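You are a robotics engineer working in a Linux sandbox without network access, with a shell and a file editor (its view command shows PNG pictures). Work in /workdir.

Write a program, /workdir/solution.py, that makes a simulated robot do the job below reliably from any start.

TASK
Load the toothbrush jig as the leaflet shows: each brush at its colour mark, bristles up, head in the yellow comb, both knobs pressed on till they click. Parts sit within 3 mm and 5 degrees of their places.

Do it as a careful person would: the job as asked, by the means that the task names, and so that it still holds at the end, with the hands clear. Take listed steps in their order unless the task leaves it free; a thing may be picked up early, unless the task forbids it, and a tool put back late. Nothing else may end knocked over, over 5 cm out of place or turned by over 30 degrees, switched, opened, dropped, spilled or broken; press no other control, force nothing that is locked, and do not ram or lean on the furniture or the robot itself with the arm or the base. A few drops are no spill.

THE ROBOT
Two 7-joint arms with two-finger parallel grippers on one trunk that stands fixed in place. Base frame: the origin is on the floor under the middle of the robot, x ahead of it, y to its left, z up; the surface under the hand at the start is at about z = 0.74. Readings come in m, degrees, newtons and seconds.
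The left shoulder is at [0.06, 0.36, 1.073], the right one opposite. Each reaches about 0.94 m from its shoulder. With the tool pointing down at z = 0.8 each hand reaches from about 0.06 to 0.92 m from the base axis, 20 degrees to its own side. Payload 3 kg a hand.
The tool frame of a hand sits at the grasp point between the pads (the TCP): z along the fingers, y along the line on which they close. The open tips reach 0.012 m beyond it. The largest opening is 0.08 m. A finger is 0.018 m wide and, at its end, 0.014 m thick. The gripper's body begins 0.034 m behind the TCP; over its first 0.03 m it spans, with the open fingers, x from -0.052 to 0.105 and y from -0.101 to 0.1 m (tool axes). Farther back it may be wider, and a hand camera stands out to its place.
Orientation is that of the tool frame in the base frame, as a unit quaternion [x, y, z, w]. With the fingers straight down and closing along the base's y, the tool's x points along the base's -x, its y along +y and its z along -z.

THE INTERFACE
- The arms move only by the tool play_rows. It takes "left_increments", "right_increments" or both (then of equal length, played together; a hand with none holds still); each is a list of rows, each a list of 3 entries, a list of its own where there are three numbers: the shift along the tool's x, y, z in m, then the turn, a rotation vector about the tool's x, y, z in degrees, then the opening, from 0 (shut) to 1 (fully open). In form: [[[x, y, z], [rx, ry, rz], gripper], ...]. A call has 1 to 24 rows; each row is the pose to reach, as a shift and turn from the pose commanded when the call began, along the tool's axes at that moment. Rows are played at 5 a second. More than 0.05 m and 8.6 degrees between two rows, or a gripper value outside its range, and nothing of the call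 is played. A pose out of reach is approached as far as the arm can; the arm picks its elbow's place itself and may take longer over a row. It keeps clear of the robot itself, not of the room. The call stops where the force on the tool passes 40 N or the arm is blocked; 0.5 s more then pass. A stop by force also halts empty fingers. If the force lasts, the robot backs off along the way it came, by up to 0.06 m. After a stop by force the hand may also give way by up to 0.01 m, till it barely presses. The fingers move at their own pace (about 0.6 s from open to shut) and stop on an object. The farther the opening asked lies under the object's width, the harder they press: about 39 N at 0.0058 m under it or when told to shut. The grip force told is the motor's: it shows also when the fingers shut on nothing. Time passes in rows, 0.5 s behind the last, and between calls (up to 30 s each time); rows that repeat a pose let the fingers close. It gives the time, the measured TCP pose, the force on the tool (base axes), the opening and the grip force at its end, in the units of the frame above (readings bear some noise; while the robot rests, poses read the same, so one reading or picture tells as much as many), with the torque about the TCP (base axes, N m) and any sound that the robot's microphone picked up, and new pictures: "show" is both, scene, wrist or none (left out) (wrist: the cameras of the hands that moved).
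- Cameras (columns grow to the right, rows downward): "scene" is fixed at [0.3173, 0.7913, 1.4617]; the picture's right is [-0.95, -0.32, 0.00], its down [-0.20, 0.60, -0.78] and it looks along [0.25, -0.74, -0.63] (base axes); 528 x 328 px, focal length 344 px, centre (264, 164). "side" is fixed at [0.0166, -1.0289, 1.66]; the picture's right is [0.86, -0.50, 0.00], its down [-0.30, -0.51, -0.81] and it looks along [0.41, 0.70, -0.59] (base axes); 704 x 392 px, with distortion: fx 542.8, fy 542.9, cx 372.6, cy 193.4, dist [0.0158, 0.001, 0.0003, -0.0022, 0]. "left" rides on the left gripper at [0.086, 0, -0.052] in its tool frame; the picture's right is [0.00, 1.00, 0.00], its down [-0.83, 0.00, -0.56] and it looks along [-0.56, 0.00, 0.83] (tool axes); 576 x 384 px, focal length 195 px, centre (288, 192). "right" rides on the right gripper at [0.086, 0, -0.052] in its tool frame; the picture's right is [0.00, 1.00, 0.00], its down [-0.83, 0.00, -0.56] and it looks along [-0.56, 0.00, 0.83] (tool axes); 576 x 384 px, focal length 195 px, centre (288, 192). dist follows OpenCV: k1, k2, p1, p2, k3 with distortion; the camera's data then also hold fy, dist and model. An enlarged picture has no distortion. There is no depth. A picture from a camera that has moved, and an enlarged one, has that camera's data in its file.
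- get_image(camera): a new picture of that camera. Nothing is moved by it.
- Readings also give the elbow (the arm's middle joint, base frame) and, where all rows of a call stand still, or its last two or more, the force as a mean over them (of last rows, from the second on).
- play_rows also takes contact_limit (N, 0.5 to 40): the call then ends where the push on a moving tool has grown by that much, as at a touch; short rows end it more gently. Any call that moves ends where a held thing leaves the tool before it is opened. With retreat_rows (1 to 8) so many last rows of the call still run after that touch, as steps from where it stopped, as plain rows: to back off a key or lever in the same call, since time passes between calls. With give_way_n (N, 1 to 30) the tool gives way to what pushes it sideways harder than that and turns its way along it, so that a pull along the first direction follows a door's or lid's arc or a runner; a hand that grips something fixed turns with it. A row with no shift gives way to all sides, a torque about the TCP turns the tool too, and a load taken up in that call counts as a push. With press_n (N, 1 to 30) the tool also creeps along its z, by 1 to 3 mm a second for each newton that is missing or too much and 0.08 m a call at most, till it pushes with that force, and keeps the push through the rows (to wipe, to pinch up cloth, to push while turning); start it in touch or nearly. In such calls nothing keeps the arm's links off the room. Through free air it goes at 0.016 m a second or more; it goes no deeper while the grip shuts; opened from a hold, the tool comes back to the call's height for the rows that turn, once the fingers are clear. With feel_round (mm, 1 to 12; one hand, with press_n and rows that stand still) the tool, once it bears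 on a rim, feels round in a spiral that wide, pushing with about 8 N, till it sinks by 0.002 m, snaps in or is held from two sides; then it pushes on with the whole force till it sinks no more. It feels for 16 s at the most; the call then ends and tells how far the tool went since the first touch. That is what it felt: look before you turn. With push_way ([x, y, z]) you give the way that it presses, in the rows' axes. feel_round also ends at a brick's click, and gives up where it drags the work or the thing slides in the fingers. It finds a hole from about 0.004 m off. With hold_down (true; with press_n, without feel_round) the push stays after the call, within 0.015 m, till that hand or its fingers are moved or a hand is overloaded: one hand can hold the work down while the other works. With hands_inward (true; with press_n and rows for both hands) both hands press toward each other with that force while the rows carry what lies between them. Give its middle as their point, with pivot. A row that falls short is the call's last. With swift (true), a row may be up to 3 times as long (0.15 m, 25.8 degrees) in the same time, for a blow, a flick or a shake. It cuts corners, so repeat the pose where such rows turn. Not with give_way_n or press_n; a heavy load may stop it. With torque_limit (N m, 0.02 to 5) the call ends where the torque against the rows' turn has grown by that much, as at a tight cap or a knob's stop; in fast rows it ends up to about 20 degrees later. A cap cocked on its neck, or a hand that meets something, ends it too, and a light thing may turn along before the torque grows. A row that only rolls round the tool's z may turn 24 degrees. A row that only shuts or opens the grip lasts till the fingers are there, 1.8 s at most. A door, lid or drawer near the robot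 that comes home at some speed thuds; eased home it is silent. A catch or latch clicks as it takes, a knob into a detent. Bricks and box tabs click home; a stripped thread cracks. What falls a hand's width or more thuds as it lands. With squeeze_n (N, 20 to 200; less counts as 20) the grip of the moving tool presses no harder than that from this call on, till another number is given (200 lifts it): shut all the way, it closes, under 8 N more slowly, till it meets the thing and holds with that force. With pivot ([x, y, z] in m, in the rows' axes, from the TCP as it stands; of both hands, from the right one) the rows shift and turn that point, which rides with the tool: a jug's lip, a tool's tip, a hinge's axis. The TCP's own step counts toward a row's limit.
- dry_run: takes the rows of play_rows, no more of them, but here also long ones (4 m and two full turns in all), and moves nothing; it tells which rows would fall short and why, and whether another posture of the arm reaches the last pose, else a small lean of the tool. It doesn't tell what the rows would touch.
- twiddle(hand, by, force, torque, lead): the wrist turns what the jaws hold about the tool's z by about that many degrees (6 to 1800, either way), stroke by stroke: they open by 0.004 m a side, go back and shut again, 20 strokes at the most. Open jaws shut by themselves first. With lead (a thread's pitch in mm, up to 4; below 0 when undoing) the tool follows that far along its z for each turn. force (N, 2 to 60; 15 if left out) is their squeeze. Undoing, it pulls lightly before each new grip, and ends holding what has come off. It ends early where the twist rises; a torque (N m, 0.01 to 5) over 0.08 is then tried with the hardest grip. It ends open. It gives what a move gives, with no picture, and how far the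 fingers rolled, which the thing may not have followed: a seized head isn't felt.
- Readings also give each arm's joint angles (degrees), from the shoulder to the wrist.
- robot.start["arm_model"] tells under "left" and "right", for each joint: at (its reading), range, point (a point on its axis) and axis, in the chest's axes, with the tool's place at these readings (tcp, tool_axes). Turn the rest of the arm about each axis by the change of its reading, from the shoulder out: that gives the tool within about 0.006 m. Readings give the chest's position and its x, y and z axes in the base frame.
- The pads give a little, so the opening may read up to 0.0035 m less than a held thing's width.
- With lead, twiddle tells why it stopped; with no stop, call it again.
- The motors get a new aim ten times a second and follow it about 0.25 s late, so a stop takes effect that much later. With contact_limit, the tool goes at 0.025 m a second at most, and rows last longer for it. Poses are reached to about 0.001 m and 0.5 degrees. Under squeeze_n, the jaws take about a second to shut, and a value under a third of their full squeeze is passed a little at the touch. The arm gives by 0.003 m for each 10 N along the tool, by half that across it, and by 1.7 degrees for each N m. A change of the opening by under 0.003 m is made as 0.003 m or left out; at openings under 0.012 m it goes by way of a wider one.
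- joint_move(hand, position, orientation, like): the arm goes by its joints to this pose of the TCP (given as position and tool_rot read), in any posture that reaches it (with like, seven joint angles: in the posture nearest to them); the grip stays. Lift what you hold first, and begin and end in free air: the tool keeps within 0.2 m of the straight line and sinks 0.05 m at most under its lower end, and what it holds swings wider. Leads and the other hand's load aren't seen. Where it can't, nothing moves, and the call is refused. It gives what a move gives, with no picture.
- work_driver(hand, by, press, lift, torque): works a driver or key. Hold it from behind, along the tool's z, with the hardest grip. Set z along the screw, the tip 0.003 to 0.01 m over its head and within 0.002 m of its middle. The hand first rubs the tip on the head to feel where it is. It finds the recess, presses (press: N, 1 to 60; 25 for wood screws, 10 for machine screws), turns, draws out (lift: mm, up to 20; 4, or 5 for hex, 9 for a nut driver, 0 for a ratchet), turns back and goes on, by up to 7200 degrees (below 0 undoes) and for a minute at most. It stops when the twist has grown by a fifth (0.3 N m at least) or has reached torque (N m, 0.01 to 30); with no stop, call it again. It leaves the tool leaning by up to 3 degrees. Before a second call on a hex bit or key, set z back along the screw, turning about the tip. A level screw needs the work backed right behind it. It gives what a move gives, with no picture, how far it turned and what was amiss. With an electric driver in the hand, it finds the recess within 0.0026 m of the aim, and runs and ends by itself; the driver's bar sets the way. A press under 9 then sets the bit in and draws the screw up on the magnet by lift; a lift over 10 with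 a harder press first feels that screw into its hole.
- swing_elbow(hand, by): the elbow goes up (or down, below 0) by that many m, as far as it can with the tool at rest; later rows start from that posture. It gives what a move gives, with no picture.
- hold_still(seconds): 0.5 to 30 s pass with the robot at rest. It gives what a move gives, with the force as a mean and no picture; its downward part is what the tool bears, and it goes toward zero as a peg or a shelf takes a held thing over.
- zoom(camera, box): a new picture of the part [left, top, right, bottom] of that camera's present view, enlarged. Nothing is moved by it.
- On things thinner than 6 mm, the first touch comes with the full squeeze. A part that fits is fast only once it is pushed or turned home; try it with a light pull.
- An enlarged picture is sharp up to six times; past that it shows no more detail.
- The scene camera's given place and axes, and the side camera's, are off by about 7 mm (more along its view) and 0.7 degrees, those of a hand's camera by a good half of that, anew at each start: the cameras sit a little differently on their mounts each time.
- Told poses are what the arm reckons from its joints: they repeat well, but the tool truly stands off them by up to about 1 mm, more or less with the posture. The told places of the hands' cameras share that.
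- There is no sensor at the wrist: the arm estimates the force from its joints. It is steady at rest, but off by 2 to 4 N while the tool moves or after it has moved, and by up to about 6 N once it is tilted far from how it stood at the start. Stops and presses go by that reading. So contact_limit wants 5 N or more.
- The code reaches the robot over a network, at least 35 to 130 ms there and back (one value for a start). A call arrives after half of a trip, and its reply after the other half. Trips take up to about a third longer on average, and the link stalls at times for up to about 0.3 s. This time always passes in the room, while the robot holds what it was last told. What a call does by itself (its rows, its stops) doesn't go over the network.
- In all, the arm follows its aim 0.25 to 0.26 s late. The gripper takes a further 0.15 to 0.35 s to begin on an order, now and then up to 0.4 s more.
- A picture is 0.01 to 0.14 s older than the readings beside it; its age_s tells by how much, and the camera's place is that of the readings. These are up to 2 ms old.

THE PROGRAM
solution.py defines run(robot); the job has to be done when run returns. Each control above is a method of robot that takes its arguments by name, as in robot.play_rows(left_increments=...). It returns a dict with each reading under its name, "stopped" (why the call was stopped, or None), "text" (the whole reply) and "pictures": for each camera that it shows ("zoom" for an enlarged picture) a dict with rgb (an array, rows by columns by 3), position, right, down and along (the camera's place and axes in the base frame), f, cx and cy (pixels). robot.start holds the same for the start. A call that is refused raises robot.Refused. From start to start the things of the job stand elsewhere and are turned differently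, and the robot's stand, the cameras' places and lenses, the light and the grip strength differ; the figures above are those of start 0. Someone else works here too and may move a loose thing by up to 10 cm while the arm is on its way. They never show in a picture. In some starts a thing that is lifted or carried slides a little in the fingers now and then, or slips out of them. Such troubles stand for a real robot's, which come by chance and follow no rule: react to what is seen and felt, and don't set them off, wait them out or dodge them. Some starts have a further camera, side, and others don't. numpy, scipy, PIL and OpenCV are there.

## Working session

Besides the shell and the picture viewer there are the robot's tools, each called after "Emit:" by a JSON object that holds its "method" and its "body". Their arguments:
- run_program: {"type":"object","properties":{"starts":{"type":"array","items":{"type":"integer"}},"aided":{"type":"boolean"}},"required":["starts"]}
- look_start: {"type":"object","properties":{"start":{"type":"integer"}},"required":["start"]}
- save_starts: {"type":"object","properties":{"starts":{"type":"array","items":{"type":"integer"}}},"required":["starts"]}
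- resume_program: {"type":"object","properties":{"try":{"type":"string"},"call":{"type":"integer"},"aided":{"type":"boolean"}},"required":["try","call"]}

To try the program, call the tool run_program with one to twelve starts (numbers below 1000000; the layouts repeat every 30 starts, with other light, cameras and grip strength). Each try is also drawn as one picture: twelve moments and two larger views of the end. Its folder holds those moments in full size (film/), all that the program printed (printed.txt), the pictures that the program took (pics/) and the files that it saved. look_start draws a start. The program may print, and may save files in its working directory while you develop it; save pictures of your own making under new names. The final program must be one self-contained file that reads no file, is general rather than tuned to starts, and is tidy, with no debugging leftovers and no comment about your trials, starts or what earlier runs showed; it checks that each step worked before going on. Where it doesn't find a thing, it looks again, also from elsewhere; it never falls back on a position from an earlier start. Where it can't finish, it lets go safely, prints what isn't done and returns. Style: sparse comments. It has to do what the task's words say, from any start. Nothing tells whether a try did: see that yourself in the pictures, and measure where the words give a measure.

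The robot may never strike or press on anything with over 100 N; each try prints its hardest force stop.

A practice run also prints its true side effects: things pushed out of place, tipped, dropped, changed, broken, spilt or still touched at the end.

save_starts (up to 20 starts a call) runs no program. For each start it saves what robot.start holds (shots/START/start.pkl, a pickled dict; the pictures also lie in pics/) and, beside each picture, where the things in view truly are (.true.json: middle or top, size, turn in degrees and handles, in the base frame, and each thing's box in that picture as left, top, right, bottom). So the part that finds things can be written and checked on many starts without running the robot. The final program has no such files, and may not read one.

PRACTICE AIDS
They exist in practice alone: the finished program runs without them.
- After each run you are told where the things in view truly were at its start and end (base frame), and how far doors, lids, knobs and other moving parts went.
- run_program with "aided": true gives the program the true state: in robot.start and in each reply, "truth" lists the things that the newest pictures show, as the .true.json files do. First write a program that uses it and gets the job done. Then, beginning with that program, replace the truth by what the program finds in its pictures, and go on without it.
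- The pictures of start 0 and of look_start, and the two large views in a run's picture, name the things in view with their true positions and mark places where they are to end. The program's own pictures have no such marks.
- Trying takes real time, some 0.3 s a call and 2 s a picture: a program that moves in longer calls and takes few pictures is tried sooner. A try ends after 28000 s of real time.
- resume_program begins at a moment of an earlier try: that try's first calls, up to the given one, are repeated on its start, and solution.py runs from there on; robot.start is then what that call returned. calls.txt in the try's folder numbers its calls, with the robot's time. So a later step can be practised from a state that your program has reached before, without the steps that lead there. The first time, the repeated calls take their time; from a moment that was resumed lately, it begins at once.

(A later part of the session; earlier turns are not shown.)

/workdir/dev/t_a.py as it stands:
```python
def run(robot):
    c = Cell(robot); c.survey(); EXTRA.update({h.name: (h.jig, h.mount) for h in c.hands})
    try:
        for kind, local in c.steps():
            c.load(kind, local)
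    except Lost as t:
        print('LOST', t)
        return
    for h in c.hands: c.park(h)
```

```bash
cd /workdir/dev; ls -la; wc -l p[0-9]*.py t_a.py devlog.py; cat build.sh; cat p1_geometry.py p2_shapes.py
```

```text
total 176
drwxr-xr-x 2 agent agent  4096 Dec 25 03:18 .
drwxr-xr-x 8 agent agent  4096 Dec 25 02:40 ..
-rw-r--r-- 1 agent agent  1853 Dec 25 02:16 base0.py
-rw-r--r-- 1 agent agent   632 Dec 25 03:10 bm.npy
-rw-r--r-- 1 agent agent  3697 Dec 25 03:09 bm.py
-rwxr-xr-x 1 agent agent   166 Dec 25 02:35 build.sh
-rw-r--r-- 1 agent agent   176 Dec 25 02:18 cal0.npy
-rw-r--r-- 1 agent agent  1591 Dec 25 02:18 cal1.py
-rw-r--r-- 1 agent agent 10640 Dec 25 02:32 cal2.pkl
-rw-r--r-- 1 agent agent  3777 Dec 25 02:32 cal2.py
-rw-r--r-- 1 agent agent  2449 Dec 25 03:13 devlog.py
-rw-r--r-- 1 agent agent   302 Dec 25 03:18 errs.py
-rw-r--r-- 1 agent agent  1747 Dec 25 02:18 geo.py
-rw-r--r-- 1 agent agent   286 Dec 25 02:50 jy.pkl
-rw-r--r-- 1 agent agent   840 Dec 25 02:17 mont.py
-rw-r--r-- 1 agent agent  2558 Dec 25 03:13 off.py
-rw-r--r-- 1 agent agent  3936 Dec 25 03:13 p1_geometry.py
-rw-r--r-- 1 agent agent  5222 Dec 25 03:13 p2_shapes.py
-rw-r--r-- 1 agent agent 17892 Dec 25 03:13 p3_vision.py
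-rw-r--r-- 1 agent agent  6085 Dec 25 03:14 p4_hand.py
-rw-r--r-- 1 agent agent  8310 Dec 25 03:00 p5_plan.py
-rw-r--r-- 1 agent agent 15411 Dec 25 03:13 p6_job.py
-rwxr-xr-x 1 agent agent   514 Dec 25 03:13 sm.sh
-rw-r--r-- 1 agent agent   496 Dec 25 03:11 t1.py
-rw-r--r-- 1 agent agent   280 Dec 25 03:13 t_a.py
-rw-r--r-- 1 agent agent  1536 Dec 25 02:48 t_survey.py
-rw-r--r-- 1 agent agent   711 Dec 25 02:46 td.py
-rw-r--r-- 1 agent agent   506 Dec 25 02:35 tj.py
-rw-r--r-- 1 agent agent  2059 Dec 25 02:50 tp.py
-rwxr-xr-x 1 agent agent   210 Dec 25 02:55 tr.sh
-rw-r--r-- 1 agent agent   675 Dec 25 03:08 vf.py
  114 p1_geometry.py
  102 p2_shapes.py
  343 p3_vision.py
  125 p4_hand.py
  159 p5_plan.py
  317 p6_job.py
    9 t_a.py
   47 devlog.py
 1216 total
#!/bin/bash
# build.sh [test.py] : development build with logging
cd /workdir/dev; cat p[0-9]*.py $1 devlog.py > ../solution.py; python3 -m py_compile ../solution.py
"""Loads the toothbrush jig: two combs, ten brushes, the keeper bar and two knobs.

Everything is measured with the hand cameras. Lengths are in m, angles in degrees.
Poses are 4 x 4 matrices in the base frame. A part's own frame sits in the middle of
its underside, with x along its length (towards the head of a brush).
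"""
import functools
import itertools

import cv2
import numpy as np
from scipy.optimize import least_squares
from scipy.spatial.transform import Rotation

MM = 0.001
inv = np.linalg.inv
norm = np.linalg.norm


class Trouble(Exception):
    """A step did not work; the parts have to be looked at again."""


class Lost(Exception):
    """The job cannot go on."""


# ---------------------------------------------------------------- geometry

def pose(x=0.0, y=0.0, z=0.0, yaw=0.0, pitch=0.0, roll=0.0):
    T = np.eye(4)
    if yaw or pitch or roll:
        T[:3, :3] = Rotation.from_euler("ZYX", [yaw, pitch, roll], degrees=True).as_matrix()
    T[:3, 3] = x, y, z
    return T


def twist(v):
    """The pose for a shift and a rotation vector in radians."""
    T = np.eye(4)
    T[:3, :3] = cv2.Rodrigues(np.array(v[3:6], float))[0]
    T[:3, 3] = v[:3]
    return T


def apply(T, points):
    return np.asarray(points) @ T[:3, :3].T + T[:3, 3]


def raised(T, height):
    return pose(z=height) @ T


def angles(T):
    """Yaw, pitch and roll."""
    return np.degrees([np.arctan2(T[1, 0], T[0, 0]), -np.arcsin(np.clip(T[2, 0], -1, 1)),
                       np.arctan2(T[2, 1], T[2, 2])])


def wrap(angle, middle=0.0):
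    return (angle - middle + 180) % 360 - 180 + middle


def block(x, y, z):
    """The corners of a box, from its ranges in mm."""
    return np.array(list(itertools.product(x, y, z)), float) * MM


def disc(x, y, z, rx, ry=None, n=16):
    a = np.arange(n) * 2 * np.pi / n
    return np.column_stack([x + rx * np.cos(a), y + (ry or rx) * np.sin(a), np.full(n, z)]) * MM


def spans(low, high, n):
    cuts = np.linspace(low, high, n + 1)
    return list(zip(cuts, cuts[1:]))


class Boxes:
    """Oriented boxes that stand in the way of the hand or of the view."""

    def __init__(self, placed):
        items = [(T, piece.min(0), piece.max(0)) for T, pieces in placed for piece in pieces]
        self.middle = np.array([apply(T, (low + high) / 2) for T, low, high in items])
        self.axes = np.array([T[:3, :3].T for T, _, _ in items])
        self.half = np.array([(high - low) / 2 for _, low, high in items])

    def clearance(self, other, T, limit=20 * MM):
        """The least gap, up to the limit, to other boxes that are moved by T."""
        middle, axes = apply(T, other.middle), other.axes @ T[:3, :3].T
        extent = [np.einsum("nak,na->nk", np.abs(a), h) for a, h in ((self.axes, self.half), (axes, other.half))]
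        offset = self.middle[:, None] - middle
        i, j = np.nonzero((np.abs(offset) - extent[0][:, None] - extent[1] < limit).all(-1))
        if not len(i):
            return limit
        a, b = self.axes[i], axes[j]
        ways = np.concatenate([a, b, np.cross(a[:, :, None], b[:, None]).reshape(-1, 9, 3) + 1e-9], 1)
        ways /= norm(ways, axis=2, keepdims=True)
        gaps = np.abs(ways @ offset[i, j, :, None])
        for own, half in ((a, self.half[i]), (b, other.half[j])):
            gaps -= np.abs(ways @ own.transpose(0, 2, 1)) @ half[..., None]
        return min(limit, gaps.max(1).min())

    def hide(self, eye, points, margin=0.0):
        """Which points the boxes hide from the eye."""
        hidden = np.zeros(len(points), bool)
        for middle, axes, half in zip(self.middle, self.axes, self.half + margin):
            start, ray = axes @ (eye - middle), (points - eye) @ axes.T + 1e-12
            a, b = (-half - start) / ray, (half - start) / ray
            near, far = np.minimum(a, b).max(1), np.maximum(a, b).min(1)
            hidden |= (near < far) & (near > 0) & (far < 1)
        return hidden


# ---------------------------------------------------------------- shapes
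# An outline is a list of (shade, convex pieces); the shade is what sets it off in a picture.

PLATE = 10 * MM
SLOTS = [29 * (4.5 - i) for i in range(10)]
MARK_X, POST_X, POST_Y = -110.5, 5.5, 166
COMB_X = {"yellow": 48.5, "blue": -48.5}
COMB_FLOOR, SOCKET_TOP, SHOULDER, PIN_TOP = 16, 7.6, 29, 52.5


def socket(x, side):
    return [block((x - 12.4, x + 12.4), (156.7 * side, 161.8 * side), (0, SOCKET_TOP))] + [
        block((x + 7.6 * s, x + 12.4 * s), (140.2 * side, 156.7 * side), (0, SOCKET_TOP)) for s in (1, -1)]


def mark(y, inset=0):
    return block((MARK_X - 6.9 + inset, MARK_X + 6.9 - inset), (y - 10.4 + inset, y + 10.4 - inset), (0,))


SOCKETS = [piece for x in COMB_X.values() for side in (1, -1) for piece in socket(x, side)]
WALLS = [block(x, (-146, 146), (0, 25)) for x in ((-102.5, -96.5), (97, 103))]
POSTS = [block((POST_X - r, POST_X + r), (y - r, y + r), (0, top))
         for y in (POST_Y, -POST_Y) for r, top in ((8, SHOULDER), (3, PIN_TOP))]
BASE = [block((-120, 105), (-179, 179), (-10, 0)), block((-12, 12), (-200, 200), (-10, -4))]
JIG_SOLID = BASE + WALLS + POSTS + SOCKETS
PLATE_RIM = [block(x, y, (0,)) for x in spans(-120, 105, 4) for y in spans(-179, 179, 6)]


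def comb_outline(colour, slot):
    sides = [-156] + [y + s * slot / 2 for y in SLOTS[::-1] for s in (-1, 1)] + [156]
    teeth = list(zip(sides[::2], sides[1::2]))
    tops = [block((a + 1.6, b - 1.6), (-7, 7), (26,)) for a, b in teeth]
    body = [block(x, (-7, 7), (0, COMB_FLOOR)) for x in spans(-156, 156, 12)]
    body += [np.vstack([block(x, (-7, 7), (COMB_FLOOR, 22)), top]) for x, top in zip(teeth, tops)]
    return [(colour, body), ("lit " + colour, tops)]


def brush_pieces():
    sections = [(-94.3, 3.8, 2, 8), (-88.5, 5.2, 1.2, 8.8), (-82, 6, 0, 10.1), (-70, 6.8, -0.6, 11.4),
                (-50, 7.2, -0.7, 11.8), (-25, 6.9, -1, 12), (-5, 5.9, -1, 11.7), (12, 6.5, -0.4, 11.7),
                (27, 4.7, 0.3, 9.9), (42, 3.4, 1.5, 7.5), (55, 3.1, 1.2, 7), (64, 4.7, 0.6, 7), (76, 6.7, 0.7, 6.3),
                (87, 5.7, 0.7, 6.3), (92, 3.7, 1.2, 5.7), (94.3, 1.1, 2, 4)]
    a = np.radians(np.arange(15, 360, 30))
    rings = [np.column_stack([np.full(12, x), 1.035 * w * np.cos(a), (high + low + 1.035 * (high - low) * np.sin(a)) / 2])
             for x, w, low, high in sections]
    return [np.vstack(pair) * MM for pair in zip(rings, rings[1:])]


BRUSH_CAP, *BRUSH_BODY = brush_pieces()
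BRUSH_PADS = [disc(-8.9, 0, 10.4, 9.6, 4), disc(15.4, 0, 10.1, 11.1, 5.8)]
BRISTLES = np.vstack([disc(78.1, 0, z, 13.3, 5.4, 12) for z in (5, 17.3)])


class Kind:
    """A sort of part. Its flank is the height up to which the pads can grip; turns leave it looking the same."""

    def __init__(self, name, colour, outline, solid, width, flank, turns):
        self.name, self.colour, self.outline, self.solid, self.turns = name, colour, outline, solid, turns
        self.width, self.flank = width * MM, flank * MM
        self.corners = np.vstack(solid)
        self.half, _, self.top = self.corners.max(0)
        self.back = solid[0][:, 2].max()


def brush_kind(colour):
    outline = [(colour, BRUSH_BODY + [BRISTLES]), ("not " + colour, BRUSH_PADS)]
    if colour == "white":
        outline = [("light", BRUSH_BODY[:10]), ("blue", BRUSH_PADS + [BRUSH_CAP, BRISTLES])]
    solid = [block((-94, 30), (-7, 7), (0, 11)), block((30, 62), (-4.5, 4.5), (0, 9)),
             block((62, 94), (-6.5, 6.5), (0, 18))]
    return Kind(colour + " brush", colour, outline, solid, 13, 8, (0,))


BRUSHES = {colour: brush_kind(colour) for colour in ("green", "pink", "orange", "white")}
COMBS = {colour: Kind(colour + " comb", colour, comb_outline(colour, slot),
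                      [block((-156, 156), (-7, 7), (0, 26))], 14, 24, (0, 180))
         for colour, slot in (("blue", 15.9), ("yellow", 8.7))}
BAR = Kind("keeper bar", "red", [("red", [block(x, (-9, 9), (0, 10)) for x in spans(-178, 178, 12)]),
                                 ("not lit red", [disc(x, 0, 10, 3.6) for x in (POST_Y, -POST_Y)])],
           [block((-178, 178), (-9, 9), (0, 10))], 18, 10, (0, 180))
KNOB = Kind("knob", "brass",
            [("brass", [np.vstack([disc(0, 0, z, r, n=24) for z, r in ((0, 9), (16.5, 9), (18, 7.7))])])],
            [block((-9, 9), (-9, 9), (0, 18))], 18, 16, range(0, 360, 30))
LEAFLET_LEAN = pose(pitch=30)
LEAFLET = [block((0, 30), (-212, 212), (-10, 310))]
LEAFLET_FACE = [apply(LEAFLET_LEAN, block((0,), y, z)) for y in spans(-210, 210, 6) for z in spans(0, 240, 4)]


def finger_pieces(gap):
    """Both fingers in the tool frame."""
    h = gap / MM / 2
    steps = (((-9, 9), 0, 14.5, (-5, 12)), ((-10, 10), 7, 20, (-13, -5)), ((-10.5, 10.5), 10, 26, (-34, -13)))
    return [block(x, (s * (h + a), s * (h + b)), z) for s in (1, -1) for x, a, b, z in steps]


PALM = [block((-24, 24), (-102, 102), (-60, -34))]
HAND_BODY = Boxes([(pose(), PALM + [block((-32, 32), (-103, 103), (-125, -60)), block((-53, -24), (-19, 19), (-82, -41)),
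                                    block((-90, 90), (-90, 90), (-230, -125))]),
                   (pose(94 * MM, 0, -65 * MM, pitch=-34), [block((-15, 15), (-15, 15), (-15, 15))])])
```

```bash
cd /workdir/dev; cat p3_vision.py
```

```text
# ---------------------------------------------------------------- vision

HUES = {"red": (0, 14), "orange": (27, 12), "brass": (38, 14), "yellow": (51, 11),
        "green": (135, 35), "blue": (226, 28), "pink": (328, 20)}


class View:
    """A picture of a hand camera."""

    def __init__(self, picture, hand):
        self.hand, self.tool, self.gap = hand, hand.tool.copy(), hand.gap
        self.rgb = picture["rgb"]
        self.f, self.centre = picture["f"], np.array([picture["cx"], picture["cy"]]) - 0.5
        self.size = np.array(self.rgb.shape[1::-1])
        self.told = self.tool @ hand.camera
        self.shades, self.own = {}, [(self.tool, finger_pieces(self.gap) + PALM)]

    @property
    def frame(self):
        return self.told @ self.hand.mount

    def project(self, points, frame=None):
        """Pixels and depths."""
        frame = self.frame if frame is None else frame
        p = (points - frame[:3, 3]) @ frame[:3, :3]
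        return self.centre + self.f * p[..., :2] / np.maximum(p[..., 2:], 1e-4), p[..., 2]

    def shows(self, points, obstacles=None, border=2):
        pixels, depth = self.project(points)
        seen = (depth > 0.02) & ((pixels > border) & (pixels < self.size - 1 - border)).all(-1)
        eye = self.frame[:3, 3]
        seen[seen] = ~Boxes(self.own).hide(eye, points[seen], self.hand.doubt)
        if obstacles is not None:
            seen[seen] = ~obstacles.hide(eye, points[seen], 0.5 * MM)
        return seen

    def shade(self, name):
        """How strongly each pixel shows a colour, or how light or dark it is."""
        if name not in self.shades:
            rgb = cv2.GaussianBlur(self.rgb.astype(np.float32), (0, 0), 0.6) * self.hand.gains
            if name.startswith("not "):
                value = -self.shade(name[4:])
            elif name == "light":
                value = 1.5 * np.sqrt(rgb.min(2) / 255)
            elif name.startswith("lit "):
                value = self.shade(name[4:]) * rgb.max(2) / 100
            else:
                hue, width = HUES[name]
                off = np.abs(wrap(cv2.cvtColor(rgb, cv2.COLOR_RGB2HSV)[..., 0], hue) - hue)
                value = np.ptp(rgb, axis=2) / (rgb.max(2) + 15) * np.clip(2 - off / width * 1.25, 0, 1)
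            self.shades[name] = value.astype(np.float32)
        return self.shades[name]

    def sample(self, name, pixels):
        pixels = pixels.astype(np.float32)
        return cv2.remap(self.shade(name), pixels[..., 0], pixels[..., 1], cv2.INTER_LINEAR,
                         borderMode=cv2.BORDER_REPLICATE)

    def silhouette(self, T, pieces):
        """Points on the outline of the pieces, in their frame, and its outward normals in the picture."""
        covered = np.zeros(self.rgb.shape[:2], np.uint8)
        points, normals = [np.zeros((0, 3))], [np.zeros((0, 2))]
        camera = inv(T) @ self.frame
        for piece in pieces:
            pixels, depth = self.project(piece, camera)
            if depth.min() < 0.012 or (pixels.max(0) < 0).any() or (pixels.min(0) > self.size).any():
                continue
            hull = cv2.convexHull(pixels.astype(np.float32), returnPoints=False)[:, 0]
            cv2.fillConvexPoly(covered, np.round(pixels[hull] * 8).astype(np.int32), 1, shift=3)
            for a, b in zip(hull, np.roll(hull, -1)):
                step = pixels[b] - pixels[a]
                length = norm(step)
                if length > 1:
                    n = int(np.clip(length / 5, 1, 12))
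                    points.append(piece[a] + np.outer((np.arange(n) + 0.5) / n, piece[b] - piece[a]))
                    normals.append(np.tile([step[1] / length, -step[0] / length], (n, 1)))
        points, normals = np.vstack(points), np.vstack(normals)
        outside = self.project(points, camera)[0] + 2 * normals
        u, v = np.clip(np.round(outside), 0, self.size - 1).astype(int).T
        free = covered[v, u] == 0
        return points[free], normals[free]

    def edges(self, T, outline, reach, obstacles=None):
        """Pairs the outline with the edges within reach of it."""
        found = []
        for shade, pieces in outline:
            points, normals = self.silhouette(T, pieces)
            seen = self.shows(apply(T, points), obstacles, 4)
            points, normals = points[seen], normals[seen]
            if not len(points):
                continue
            pixels, depth = self.project(apply(T, points))
            span = np.maximum(reach * self.f / depth, 2.5)
            steps = np.linspace(-1, 1, 25)
            line = pixels[:, None] + normals[:, None] * (span[:, None] * steps)[..., None]
            width = normals[:, None] * np.maximum(span / 10, 1.2)[:, None, None]
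            aside = normals[:, None, ::-1] * [1, -1]
            drop = sum(self.sample(shade, line - width + k * aside) - self.sample(shade, line + width + k * aside)
                       for k in (-1, 0, 1)) / 3
            best = np.clip((drop * (1 - 0.4 * steps ** 2)).argmax(1), 1, 23)
            before, peak, after = (drop[np.arange(len(best)), best + k] for k in (-1, 0, 1))
            fine = np.clip((before - after) / (2 * np.minimum(before - 2 * peak + after, -1e-6)), -1, 1)
            place = (pixels * normals).sum(1) + span * (steps[best] + fine / 12)
            found.append((points, normals, place, depth / self.f, np.clip((peak - 0.03) / 0.09, 0, 1)))
        return Edges(self, found)


class Edges:
    def __init__(self, view, found):
        self.view = view
        empty = (np.zeros((0, 3)), np.zeros((0, 2)), np.zeros(0), np.zeros(0), np.zeros(0))
        self.points, self.normals, self.place, self.pixel, self.strength = (
            np.concatenate(column) for column in zip(empty, *found))

    def misses(self, T, frame=None):
        """How far the outline at T lies from its edges."""
        pixels = self.view.project(apply(T, self.points), frame)[0]
        return ((pixels * self.normals).sum(1) - self.place) * self.pixel

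    def residuals(self, T, reach, frame=None):
        noise = np.hypot(0.25 * reach, 0.4 * self.pixel)
        miss = self.misses(T, frame) / noise
        return np.sign(miss) * np.sqrt(np.log1p(miss ** 2) * self.strength)

    def agreeing(self, T):
        return (np.abs(self.misses(T)) < 0.7 * MM + 0.6 * self.pixel) & (self.strength > 0.3)


FLAT, ROUND, FREE, UPRIGHT = (0, 1, 5), (0, 1), (0, 1, 2, 3, 4, 5), (0, 1, 2, 4, 5)


def fit(outline, T, views, freedom=FLAT, obstacles=None, reaches=(5, 2.5, 1.2)):
    """Moves an outline onto its edges; gives the pose and the share of the outline that agrees."""
    def moved(x):
        v = np.zeros(6)
        v[list(freedom)] = x * MM
        v[3:] *= 10
        return T @ twist(v)

    for reach in np.array(reaches) * MM:
        found = [view.edges(T, outline, reach, obstacles) for view in views]
        if sum(e.strength.sum() for e in found) < 10:
            return T, 0.0
        T = moved(least_squares(lambda x: np.concatenate([e.residuals(moved(x), reach) for e in found] + [x * 0.4]),
                                np.zeros(len(freedom)), diff_step=1e-3, xtol=1e-3, ftol=1e-4, max_nfev=15).x)
    return T, np.concatenate([e.agreeing(T) for e in found]).mean()


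class TopView:
    """The views laid flat onto a level patch, to search for parts."""
    CELL = 2 * MM

    def __init__(self, views, middle, half, obstacles=None):
        self.views, self.obstacles, self.layers = views, obstacles, {}
        self.x, self.y = (np.arange(m - h, m + h, self.CELL) for m, h in zip(middle, half))

    def layer(self, z):
        """For each view, the pixels of the cells at this height and its rank in showing them."""
        if z not in self.layers:
            points = np.stack(np.meshgrid(self.x, self.y, [z], indexing="ij"), -1)[:, :, 0]
            merit = []
            for view in self.views:
                seen = view.shows(points.reshape(-1, 3), self.obstacles).reshape(points.shape[:2])
                ray = view.frame[:3, 3] - points
                merit.append(seen * view.f * ray[..., 2] ** 2 / norm(ray, axis=-1) ** 3)
            self.layers[z] = [(view.project(points)[0], np.where(own > 0, sum(m > own for m in merit), np.inf))
                              for view, own in zip(self.views, merit)]
        return self.layers[z]

    def shade(self, name, z, best=1):
        """The mean over the best views; not a number where none shows the cell."""
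        layer = self.layer(z)
        count = sum(rank < best for _, rank in layer)
        total = sum(view.sample(name, pixels) * (rank < best) for view, (pixels, rank) in zip(self.views, layer))
        return np.where(count > 0, total / np.maximum(count, 1), np.nan).astype(np.float32)

    def search(self, terms, yaws, z, count, apart):
        """The best places for a pattern. A term is a map and the (weight, areas) that are summed over it."""
        best, best_yaw = None, np.zeros((len(self.x), len(self.y)))
        for yaw in yaws:
            score = sum(cv2.filter2D(flat, -1, self.kernel(areas, yaw), borderType=cv2.BORDER_REPLICATE)
                        for flat, areas in terms)
            best = score if best is None else np.maximum(best, score)
            best_yaw[score >= best] = yaw
        places = []
        for _ in range(count):
            i, j = np.unravel_index(best.argmax(), best.shape)
            places.append((best[i, j], pose(self.x[i], self.y[j], z, best_yaw[i, j])))
            offset = np.stack(np.meshgrid(self.x - self.x[i], self.y - self.y[j], indexing="ij"), -1)
            local = np.abs(offset @ places[-1][1][:2, :2])
            best[(local < apart).all(-1)] = -1
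        return places

    def kernel(self, areas, yaw):
        r = int(max(norm(piece[:, :2], axis=1).max() for _, pieces in areas for piece in pieces) / self.CELL) + 1
        kernel = np.zeros((2 * r + 1, 2 * r + 1), np.float32)
        for weight, pieces in areas:
            cover = np.zeros((6 * r + 3, 6 * r + 3), np.uint8)
            for piece in pieces:
                corners = apply(pose(yaw=yaw), piece)[:, 1::-1] * 3 / self.CELL + 3 * r + 1
                cv2.fillConvexPoly(cover, cv2.convexHull(np.round(corners * 8).astype(np.int32)), 255, shift=3)
            cover = cv2.resize(cover, kernel.shape, interpolation=cv2.INTER_AREA)
            kernel += cover / cover.sum() * weight
        return kernel


def level(flat, low, high, unseen=0.0):
    return np.nan_to_num(np.clip((flat - low) / (high - low), 0, 1), nan=unseen).astype(np.float32)


def spot_jig(views, z):
    """The light plate on its dark mat, with colour marks along its front."""
    top = TopView(views, (0.65, 0), (0.33, 0.55))
    light = top.shade("light", z)
    mat = np.nanpercentile(light, 20)
    colour = np.max([top.shade(c, z) for c in ("green", "pink", "orange")], 0)
    rim = [block((-117, -108), (-176, 176), (0,))] + [block((-117, 100), (166 * s, 176 * s), (0,)) for s in (1, -1)]
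    around = [block((-135, -124), (-185, 185), (0,))] + [block((-130, 100), (184 * s, 194 * s), (0,)) for s in (1, -1)]
    score, T = top.search([(level(light, mat * 1.1, mat * 1.35, 0.5), [(1.0, rim), (-1.0, around)]),
                           (level(colour, 0.1, 0.3), [(1.0, [mark(y, 2) for y in SLOTS])])],
                          np.arange(-30, 31, 2), z, 1, (0.1, 0.1))[0]
    return T if score > 0.7 else None


def read_marks(views, jig):
    """The colour of each mark, from left to right."""
    walls, colours = Boxes([(jig, WALLS)]), []
    for y in SLOTS:
        points = apply(jig, np.vstack([mark(y, 3), mark(y, 5)]))
        votes = {colour: [] for colour in ("green", "pink", "orange")}
        for view, colour in itertools.product(views, votes):
            pixels = view.project(points[view.shows(points, walls)])[0]
            if len(pixels):
                votes[colour] += list(view.sample(colour, pixels[None])[0])
        strength = {colour: np.median(values) if values else 0 for colour, values in votes.items()}
        colour = max(strength, key=strength.get)
        colours.append(colour if strength[colour] > 0.15 else "white")
    return colours


def jig_outline(marks):
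    return [("not light", SOCKETS)] + [(colour, [mark(y) for c, y in zip(marks, SLOTS) if c == colour])
                                  for colour in sorted(set(marks) - {"white"})]


def calibrate(hand, views, jig, outline):
    """Finds how the camera truly sits on the hand, and the jig's pose, from views of the jig."""
    def moved(x):
        return hand.mount @ twist(x[:6] * MM * [1, 1, 1, 5, 5, 5]), jig @ twist(np.r_[x[6:9], 0, 0, x[9] * 5] * MM)

    def residuals(x):
        mount, T = moved(x)
        return np.concatenate([e.residuals(T, reach, e.view.told @ mount) for e in found] + [x * 0.1])

    found = []
    for view in views:
        rough, agreement = fit(outline + [("light", PLATE_RIM)], jig, [view], FLAT, None, (14, 8, 4))
        rough, agreement = fit(outline, rough, [view], FREE, Boxes([(rough, WALLS + POSTS)]), (3, 1.5))
        if agreement > 0.6:
            found.append(view.edges(rough, outline, 1.5 * MM, Boxes([(rough, WALLS + POSTS)])))
    if len(found) < len(views) / 2:
        return jig, 0.0
    for reach in np.array((40, 10, 3, 1.5, 1.0)) * MM:
        hand.mount, jig = moved(least_squares(residuals, np.zeros(10), diff_step=1e-3, max_nfev=20).x)
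        if reach < 5 * MM:
            found = [view.edges(jig, outline, reach, Boxes([(jig, WALLS + POSTS)])) for view in views]
    return jig, np.concatenate([e.agreeing(jig) for e in found]).mean()


def flat_block(x, y):
    return block(x, y, (0,))


def pattern(top, kind, table):
    """The terms that score about 1 where a part of this kind lies."""
    if kind in BRUSHES.values():
        body = [flat_block((-85, -22), (-4, 4)), flat_block((30, 62), (-2, 2))]
        around = [flat_block((-90, 90), (11 * s, 15 * s)) for s in (1, -1)]
        beyond = [flat_block((99 * s, 110 * s), (-5, 5)) for s in (1, -1)]
        neck = [flat_block((38, 58), (6 * s, 9 * s)) for s in (1, -1)]
        pads = [flat_block((-14, -3), (-2, 2)), flat_block((9, 23), (-3, 3))]
        head = [flat_block((68, 88), (-4, 4))]
        if kind.colour != "white":
            flat = level(top.shade(kind.colour, table + 7 * MM), 0.12, 0.35)
            return [(flat, [(0.8, body), (0.25, head), (-0.8, around), (-0.2, beyond), (-0.2, neck), (-0.4, pads)])]
        light = np.nan_to_num(top.shade("light", table + 7 * MM))
        ridge = level(cv2.morphologyEx(light, cv2.MORPH_TOPHAT, np.ones((13, 13))), 0.03, 0.12)
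        blue = level(top.shade("blue", table + 9 * MM), 0.08, 0.25)
        tinted = level(np.max([top.shade(c, table + 7 * MM) for c in HUES], 0), 0.15, 0.3)
        return [(ridge, [(0.5, body), (-0.4, around), (-0.1, beyond)]), (tinted, [(-0.7, body)]),
                (blue, [(0.4, pads), (0.1, head), (0.1, [flat_block((-94, -89), (-3, 3))]), (-0.4, around)])]
    if kind is KNOB:
        ring = [disc(22 * np.cos(a), 22 * np.sin(a), 0, 4) for a in np.arange(12) * np.pi / 6]
        flat = level(top.shade("brass", table + 9 * MM, 3), 0.08, 0.25)
        return [(flat, [(1.0, [disc(0, 0, 0, 7.5)]), (-2.0, ring)])]
    low, high = (top.shade(kind.colour, table + z * MM) for z in ((2, 8) if kind is BAR else (3, 15)))
    flat = level(np.fmin(low, high), 0.12, 0.3, 0.5)
    end, side = kind.half / MM, kind.width / MM / 2
    return [(flat, [(1.0, [flat_block((-end, end), (2 - side, side - 2))]),
                    (-0.5, [flat_block((-end, end), ((side + 6) * s, (side + 12) * s)) for s in (1, -1)])])]


def settle(kind, T, views, obstacles):
    """The pose of a part that lies near T, and how well its outline agrees."""
    starts = [T]
    if kind in COMBS.values():
        starts += [T @ pose(x * MM) for x in (-10, 10, -20, 20)]
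    fits = [fit(kind.outline, S, views, ROUND if kind is KNOB else FLAT, obstacles, (8, 4, 2, 1.2)) for S in starts]
    return max(fits, key=lambda result: result[1])


def detect(top, kind, count, table, others):
    """The poses of up to so many parts of a kind, apart from the others."""
    yaws = [0] if kind is KNOB else np.arange(0, 360, 4) if kind in BRUSHES.values() else np.arange(0, 180, 1.5)
    apart = (kind.half * 1.2 + 5 * MM, kind.width)
    found, core = [], Boxes([(pose(), [block((-1, 1), (-1, 1), (4, 6))])])
    for score, T in top.search(pattern(top, kind, table), yaws, table, count + (6 if kind is KNOB else 1), apart):
        taken = Boxes(others + [(S, kind.solid) for S in found])
        if score > 0.6 and len(found) < count and taken.clearance(core, T) > (8 if kind is KNOB else 2) * MM:
            shown = [view for view in top.views if view.shows(apply(T, kind.corners)).any()]
            shown.sort(key=lambda view: norm(view.frame[:3, 3] - T[:3, 3]))
            T, agreement = settle(kind, T, shown[:2], top.obstacles)
            note(kind.name, round(score, 2), round(agreement, 2), show(T))
            if score + agreement > 1.15:
                found.append(T)
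    return found


def spot_leaflet(views, jig):
    """The middle of the foot of the leaflet, which stands behind the jig."""
    table = jig[2, 3] - PLATE
    top = TopView(views, apply(jig, (0.27, 0, 0))[:2], (0.12, 0.5))
    light = top.shade("light", table, 3)
    usual = np.nanpercentile(light, 40, axis=1, keepdims=True)
    areas = [(1.0, [flat_block((2, 30), (-208, 208))]), (-1.0, [flat_block((-12, -2), (-208, 208))]),
             (-0.5, [flat_block((2, 15), (216 * s, 250 * s)) for s in (1, -1)])]
    score, T = top.search([(level(light - usual, 0.06, 0.16), areas)], angles(jig)[0] + np.arange(-10, 11), table, 1,
                          (0.1, 0.1))[0]
    T, agreement = fit([("light", LEAFLET_FACE)], T, views, FLAT, Boxes([(jig, WALLS + POSTS)]), (15, 8, 4, 2))
    note("leaflet", score, agreement, show(T))
    return T if score > 0.3 else None
```

```bash
cd /workdir/dev; cat p4_hand.py p5_plan.py
```

```text
# ---------------------------------------------------------------- hands

DOWN = np.diag([-1.0, 1.0, -1.0, 1.0])
OPEN = 0.08
WRIST, WRIST_ASIDE, STRETCH = 0.207, 0.088, 0.712


def tool_pose(x, y, z, yaw=0.0, pitch=0.0, roll=0.0):
    """At yaw 0 the fingers point down and close along y, with the camera on the robot's side."""
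    return pose(x, y, z, yaw, pitch, roll) @ DOWN


def camera_pose(picture):
    u, _, vt = np.linalg.svd(np.column_stack([picture[k] for k in ("right", "down", "along")]))
    T = pose(*picture["position"])
    T[:3, :3] = u @ vt
    return T


class Hand:
    def __init__(self, robot, name):
        self.robot, self.name, self.side = robot, name, 1 if name == "left" else -1
        chest, axes = np.array(robot.start["chest position"]), np.array(robot.start["chest axes"])
        self.shoulder = chest + robot.start["arm_model"][name]["point"][0] @ axes
        self.mount, self.doubt = np.eye(4), 7 * MM
        self.jig, self.part, self.hold = None, None, None
        rgb = robot.start["pictures"][name]["rgb"][:250].reshape(-1, 3) + 1.0
        self.gains = np.median(rgb.mean(1, keepdims=True) / rgb, 0).astype(np.float32)
        self.read(robot.start)
        self.opening = self.gap
        first = robot.start["pictures"][name]
        self.camera = inv(self.tool) @ camera_pose(first)
        self.f, self.centre, self.size = first["f"], np.array([first["cx"], first["cy"]]), np.array(first["rgb"].shape[1::-1])
        self.order = self.tool

    def read(self, reply):
        self.tool = pose(*reply[self.name + "_position"])
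        self.tool[:3, :3] = Rotation.from_quat(reply[self.name + "_tool_rot"]).as_matrix()
        self.gap, self.force = reply[self.name + "_finger_gap"], np.array(reply[self.name + "_force"])
        self.reply = reply

    def split(self, T):
        """A pose as position, yaw and lean; the yaw is the one that the wrist can turn to."""
        axis = np.cross([0, 0, -1], T[:3, 2])
        lean = axis / max(norm(axis), 1e-9) * np.arccos(np.clip(-T[2, 2], -1, 1))
        yaw = angles(twist(np.r_[0, 0, 0, -lean]) @ T @ DOWN)[0]
        return np.r_[T[:3, 3], wrap(yaw, self.bearing(T) - 45 * self.side), np.degrees(lean)]

    @staticmethod
    def join(v):
        return twist(np.r_[v[:3], np.radians(v[4:])]) @ tool_pose(0, 0, 0, v[3])

    def bearing(self, T):
        x, y, _ = apply(T, (0, 0, -WRIST)) - self.shoulder
        return np.degrees(np.arctan2(y, x))

    def spare_reach(self, T):
        v = apply(T, (0, 0, -WRIST)) - self.shoulder
        along = v @ T[:3, 2]
        return STRETCH - np.hypot(along, norm(v - along * T[:3, 2]) - WRIST_ASIDE)

    def spare_turn(self, T):
        return 164 - abs(self.split(T)[3] - self.bearing(T) + 45 * self.side)

    def reaches(self, T):
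        return self.spare_reach(T) > 0 and self.spare_turn(T) > 14

    def within_reach(self, T):
        """The pose, drawn towards the shoulder as far as needed."""
        T = T.copy()
        while self.spare_reach(T) < 0.008:
            T[:2, 3] += (self.shoulder - T[:3, 3])[:2] * 0.01
        return T

    def play(self, steps, gaps=None, **options):
        """Plays poses given relative to the commanded one."""
        gaps = [self.opening] * len(steps) if gaps is None else gaps
        rows = [[step[:3, 3].tolist(), Rotation.from_matrix(step[:3, :3]).as_rotvec(degrees=True).tolist(),
                 float(np.clip(gap / OPEN, 0, 1))] for step, gap in zip(steps, gaps)]
        self.opening = gaps[-1]
        self.read(self.robot.play_rows(**{self.name + "_increments": rows}, **options))
        self.order = self.tool if self.reply["stopped"] or "press_n" in options else self.order @ steps[-1]
        return self.reply["stopped"]

    def path(self, targets, stride):
        points, poses = [self.split(T) for T in (self.tool, *targets)], []
            turn = abs(b[3] - a[3]) + norm(b[4:] - a[4:])
            n = int(max(norm(b[:3] - a[:3]) / stride, turn / 7.5)) + 1
            poses += [self.join(a + (b - a) * k / n) for k in range(1, n + 1)]
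        return poses

    def move(self, *targets, gap=None, stride=0.04, **options):
        """Goes through the poses; gives the reason if it was stopped."""
        poses = self.path(targets, stride)
        poses.append(poses[-1])
        self.opening = self.opening if gap is None else gap
        for chunk in np.array_split(np.array(poses), -(-len(poses) // 22)):
            base = self.order if (self.side > 0) == (len(TRACE) // 100 % 2 == 0) else self.tool
            stopped = self.play([inv(base) @ T for T in chunk], **options)
            if stopped:
                return stopped
        note("err", "order" if (self.side > 0) == (len(TRACE) // 100 % 2 == 0) else "tool", *np.round((self.tool - poses[-1])[:3, 3] * 1000, 2), *np.round((self.split(self.tool) - self.split(poses[-1]))[3:6], 2), *np.round((self.tool - self.order)[:3, 3] * 1000, 2))
        return None

    def look(self, points=None):
        """A picture, enlarged round the points if there are any."""
        if points is not None:
            frame = self.tool @ self.camera @ self.mount
            p = apply(inv(frame), points)
            pixels = np.clip(self.centre + self.f * p[:, :2] / np.maximum(p[:, 2:], 0.01), 0, self.size)
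            half = self.size / 2 * np.clip(((np.ptp(pixels, axis=0) + 12) / self.size).max(), 1 / 6, 1)
            middle = np.clip((pixels.min(0) + pixels.max(0)) / 2, half, self.size - half)
            if half[0] < 0.42 * self.size[0]:
                box = np.round(np.r_[middle - half, middle + half]).astype(int).tolist()
                return self.view(self.robot.zoom(camera=self.name, box=box)["pictures"]["zoom"])
        return self.view(self.robot.get_image(camera=self.name)["pictures"][self.name])

    def view(self, picture):
        # A picture's axes are told more finely than the tool's.
        self.tool = self.tool.copy()
        self.tool[:3, :3] = camera_pose(picture)[:3, :3] @ self.camera[:3, :3].T
        return View(picture, self)


# ---------------------------------------------------------------- planning

@functools.lru_cache(None)
def fingers(gap):
    return Boxes([(pose(), finger_pieces(gap))])


class Part:
    def __init__(self, kind, T):
        self.kind, self.T, self.seated = kind, T, False
        self.boxes = Boxes([(pose(), kind.solid)])


class Grasp:
    """The tool's pose on a part. A roll gains reach; the part squares up to the pads as they shut."""

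    def __init__(self, kind, along, yaw, pitch, roll, lift, slack):
        turn = pose(roll=roll) @ pose(pitch=pitch) @ tool_pose(0, 0, 0, yaw)
        self.gap = round(kind.width + 2 * slack * MM + 0.25 * abs(roll) * MM, 4)
        low = apply(turn, finger_pieces(self.gap)[0]).min(0)[2], apply(turn, finger_pieces(self.gap)[3]).min(0)[2]
        x, y, _ = apply(turn, (0, 0, 7 * MM))
        self.approach = pose(along * MM - x, -y, lift * MM - min(low)) @ turn
        self.bite = kind.flank - max(apply(self.approach, block((-9, 9), (s * self.gap / MM / 2,), (12,)))[:, 2].min()
                                     for s in (1, -1))
        self.hold = pose(along * MM - x, 0, self.approach[2, 3]) @ pose(roll=-roll) @ turn
        self.along, self.pitch, self.roll = along, pitch, roll
        # The bar is held so that one of its holes lies under the camera.
        middle = -8 if kind in BRUSHES.values() else (90 if yaw else -90) if kind is BAR else 0
        self.off = abs(along - middle)
        self.cost = (self.off / 40 + abs(pitch) / 20 + abs(roll) / 6 + (lift - 1.5) / 10 + (6 - slack) / 6)


@functools.lru_cache(None)
def grasps(kind):
    pitches, rolls = (0, 8, -8, 16, -16, 24, -24, 32, -32), (0, 5, -5, 9, -9)
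    if kind is KNOB:
        choices = ((0,), range(0, 360, 15), (0, 12, -12, 24, -24), (0,), (2.5, 11.5))
    elif kind is BAR:
        choices = ((90, -90, 0, 45, -45, 125, -125, 160, -160), (0, 180), pitches[:5], rolls, (1.2,))
    elif kind in COMBS.values():
        choices = ((0, 25, -25, 50, -50, 75, -75, 100, -100, 120, -120, 135, -135, 148, -148, 154, -154),
                   (0, 180), pitches[:5], rolls + (14, -14, 20, -20), (2.5, 11.5))
    else:
        choices = ((-75, -60, -45, -30, -22, -15, -8, 0, 8, 16, 26), (0, 180), pitches, rolls, (1.2,))
    found = [Grasp(kind, *choice) for choice in itertools.product(*choices, (6, 3))]
    return sorted((grasp for grasp in found if grasp.bite > 2.5 * MM), key=lambda grasp: grasp.cost)


class Room:
    """What stands in the way of a hand."""

    def __init__(self, table, placed):
        self.table, self.boxes = table, Boxes(placed)
        self.top = Boxes([(pose(0.7, 0, table), [block((-600, 600), (-1200, 1200), (-50, 0))])])

    def spare(self, tool, gap, load=None):
        """How much clearance is left beyond what is needed; a load is boxes and their pose in the hand."""
        spare = min(self.boxes.clearance(HAND_BODY, tool) - 3 * MM, self.top.clearance(HAND_BODY, tool) - 6 * MM,
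                    self.boxes.clearance(fingers(gap), tool) - 1 * MM)
        return spare if load is None else min(spare, self.boxes.clearance(load[0], tool @ load[1]))

    def approach(self, hand, tool, gap):
        """The clearance on the way down to a pose; below zero where the hand cannot get there."""
        if not hand.reaches(tool):
            return -1.0
        spare = self.spare(tool, gap)
        return spare if spare < 0 else min(spare, *(self.spare(raised(tool, h * MM), gap) for h in (12, 30, 55)))


def tightness(spare):
    return max(0.0, 1 - spare / (4 * MM))


def effort(hand, *tools):
    """Prefers short turns of the wrist and an arm that is not stretched."""
    yaws = [hand.split(T)[3] for T in (hand.tool, *tools)]
    return (np.abs(np.diff(yaws)).sum() / 900
            + sum(max(0.0, 0.3 - 6 * hand.spare_reach(T)) + max(0.0, 0.4 - hand.spare_turn(T) / 100) for T in tools))


def options(hands, room, kind, T, rolled, limit=np.inf):
    """Yields the hands and grasps that can take a part at T, with their costs, plain grasps first."""
    for grasp, hand in itertools.product(grasps(kind), hands):
        if grasp.cost > limit:
            return
        if rolled or not grasp.roll:
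            spare = room.approach(hand, T @ grasp.approach, grasp.gap)
            if spare >= 0:
                yield grasp.cost + tightness(spare), hand, grasp


def fit_for_seat(kind, grasp):
    """Whether a part held like this can be put into the jig."""
    off, pitch = (0, 16) if kind is BAR else (25, 8) if kind in COMBS.values() else (40, 32)
    return grasp.off <= off and abs(grasp.pitch) <= pitch and abs(grasp.roll) <= 5


def plan_direct(hands, room, seat_room, part, seat):
    """The cheapest (cost, hand, grasp, target) that takes the part to its seat in one go, or None."""
    kind, best = part.kind, None
    for cost, hand, grasp in options(hands, room, kind, part.T, True, 4):
        if best and grasp.cost > best[0]:
            break
        for target in [seat @ pose(yaw=turn) for turn in kind.turns] * fit_for_seat(kind, grasp):
            spare = seat_room.approach(hand, target @ grasp.hold, kind.width + 3 * MM)
            total = cost + tightness(spare) / 2 + effort(hand, part.T @ grasp.approach, target @ grasp.hold)
            if spare >= 0 and (best is None or total < best[0]):
                best = total, hand, grasp, target
    return best


def plan_relay(hands, room, seat_room, part, seat):
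    """The same for a stop on the table, from where the part can go to its seat."""
    kind = part.kind
    takes = sorted(itertools.islice(options(hands, room, kind, part.T, True), 30), key=lambda o: o[0])[:10]
    gives = [(hand, grasp) for grasp, hand, turn in itertools.product(grasps(kind)[:24], hands, kind.turns)
             if fit_for_seat(kind, grasp) and not grasp.roll
             and seat_room.approach(hand, seat @ pose(yaw=turn) @ grasp.hold, kind.width + 3 * MM) >= 0]
    stops = [pose(x, seat[1, 3] + y, room.table, yaw) for x in np.arange(0.34, 0.8, 0.04)
             for y in np.arange(-0.44, 0.45, 0.04) for yaw in range(0, 360, 30)]
    stops.sort(key=lambda T: norm((T - part.T)[:3, 3]) + 1.2 * norm((T - seat)[:3, 3]) + norm((T - part.T)[:3, 0]) / 20)
    for cost, hand, grasp in takes:
        for stop in stops:
            if (hand.spare_reach(stop @ grasp.hold) > 0.01 and room.boxes.clearance(part.boxes, stop, 0.04) > 0.03
                    and room.approach(hand, stop @ grasp.hold, grasp.gap) > 3 * MM
                    and any(h.spare_reach(stop @ g.hold) > 0.01 and room.approach(h, stop @ g.hold, g.gap) > 3 * MM
                            for h, g in gives[:8])):
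                return cost + 3, hand, grasp, stop
    return None


def plan_drag(hands, room, part):
    """The (hand, tool pose, shift) that draws a part nearer by the fingertips laid on it, or None."""
    kind, best = part.kind, None
    tips = np.vstack(finger_pieces(0.0))
    places = (-50, -25, 0) if kind in BRUSHES.values() else (0, 45, -45, 90, -90, 130, -130)
    for hand, along, pitch, flip in itertools.product(hands, places, (0, 12, 24, 32, 38), (180, 0)):
        point = apply(part.T, (along * MM, 0, kind.back))
        bearing = np.degrees(np.arctan2(*(point - hand.shoulder)[1::-1]))
        turn = pose(yaw=bearing, pitch=-pitch) @ tool_pose(0, 0, 0, flip)
        low = apply(turn, tips)
        tool = pose(*point - low[low[:, 2] < low[:, 2].min() + 1e-4].mean(0)) @ turn
        if hand.spare_reach(tool) < 3 * MM or room.approach(hand, tool, 0.0) < 0:
            continue
        for heading in range(0, 360, 15):
            way = pose(yaw=heading)[:3, 0]
            if kind.back > kind.width and abs(way @ part.T[:3, 0]) < 0.9:
                continue
            for length in np.arange(0.015, 0.11, 0.015):
                shift = pose(*way * length)
                free = room.boxes.clearance(part.boxes, shift @ part.T, 0.03)
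                if free < min(0.024, room.boxes.clearance(part.boxes, part.T, 0.03) - MM) or room.approach(hand, shift @ tool, 0.0) < 0:
                    break
                cost = norm((shift @ part.T)[:2, 3] - hand.shoulder[:2]) + abs(along) / 4000 + pitch / 4000 - free / 2
                if best is None or cost < best[0]:
                    best = cost, hand, tool, way * length
    return best and best[1:]
```

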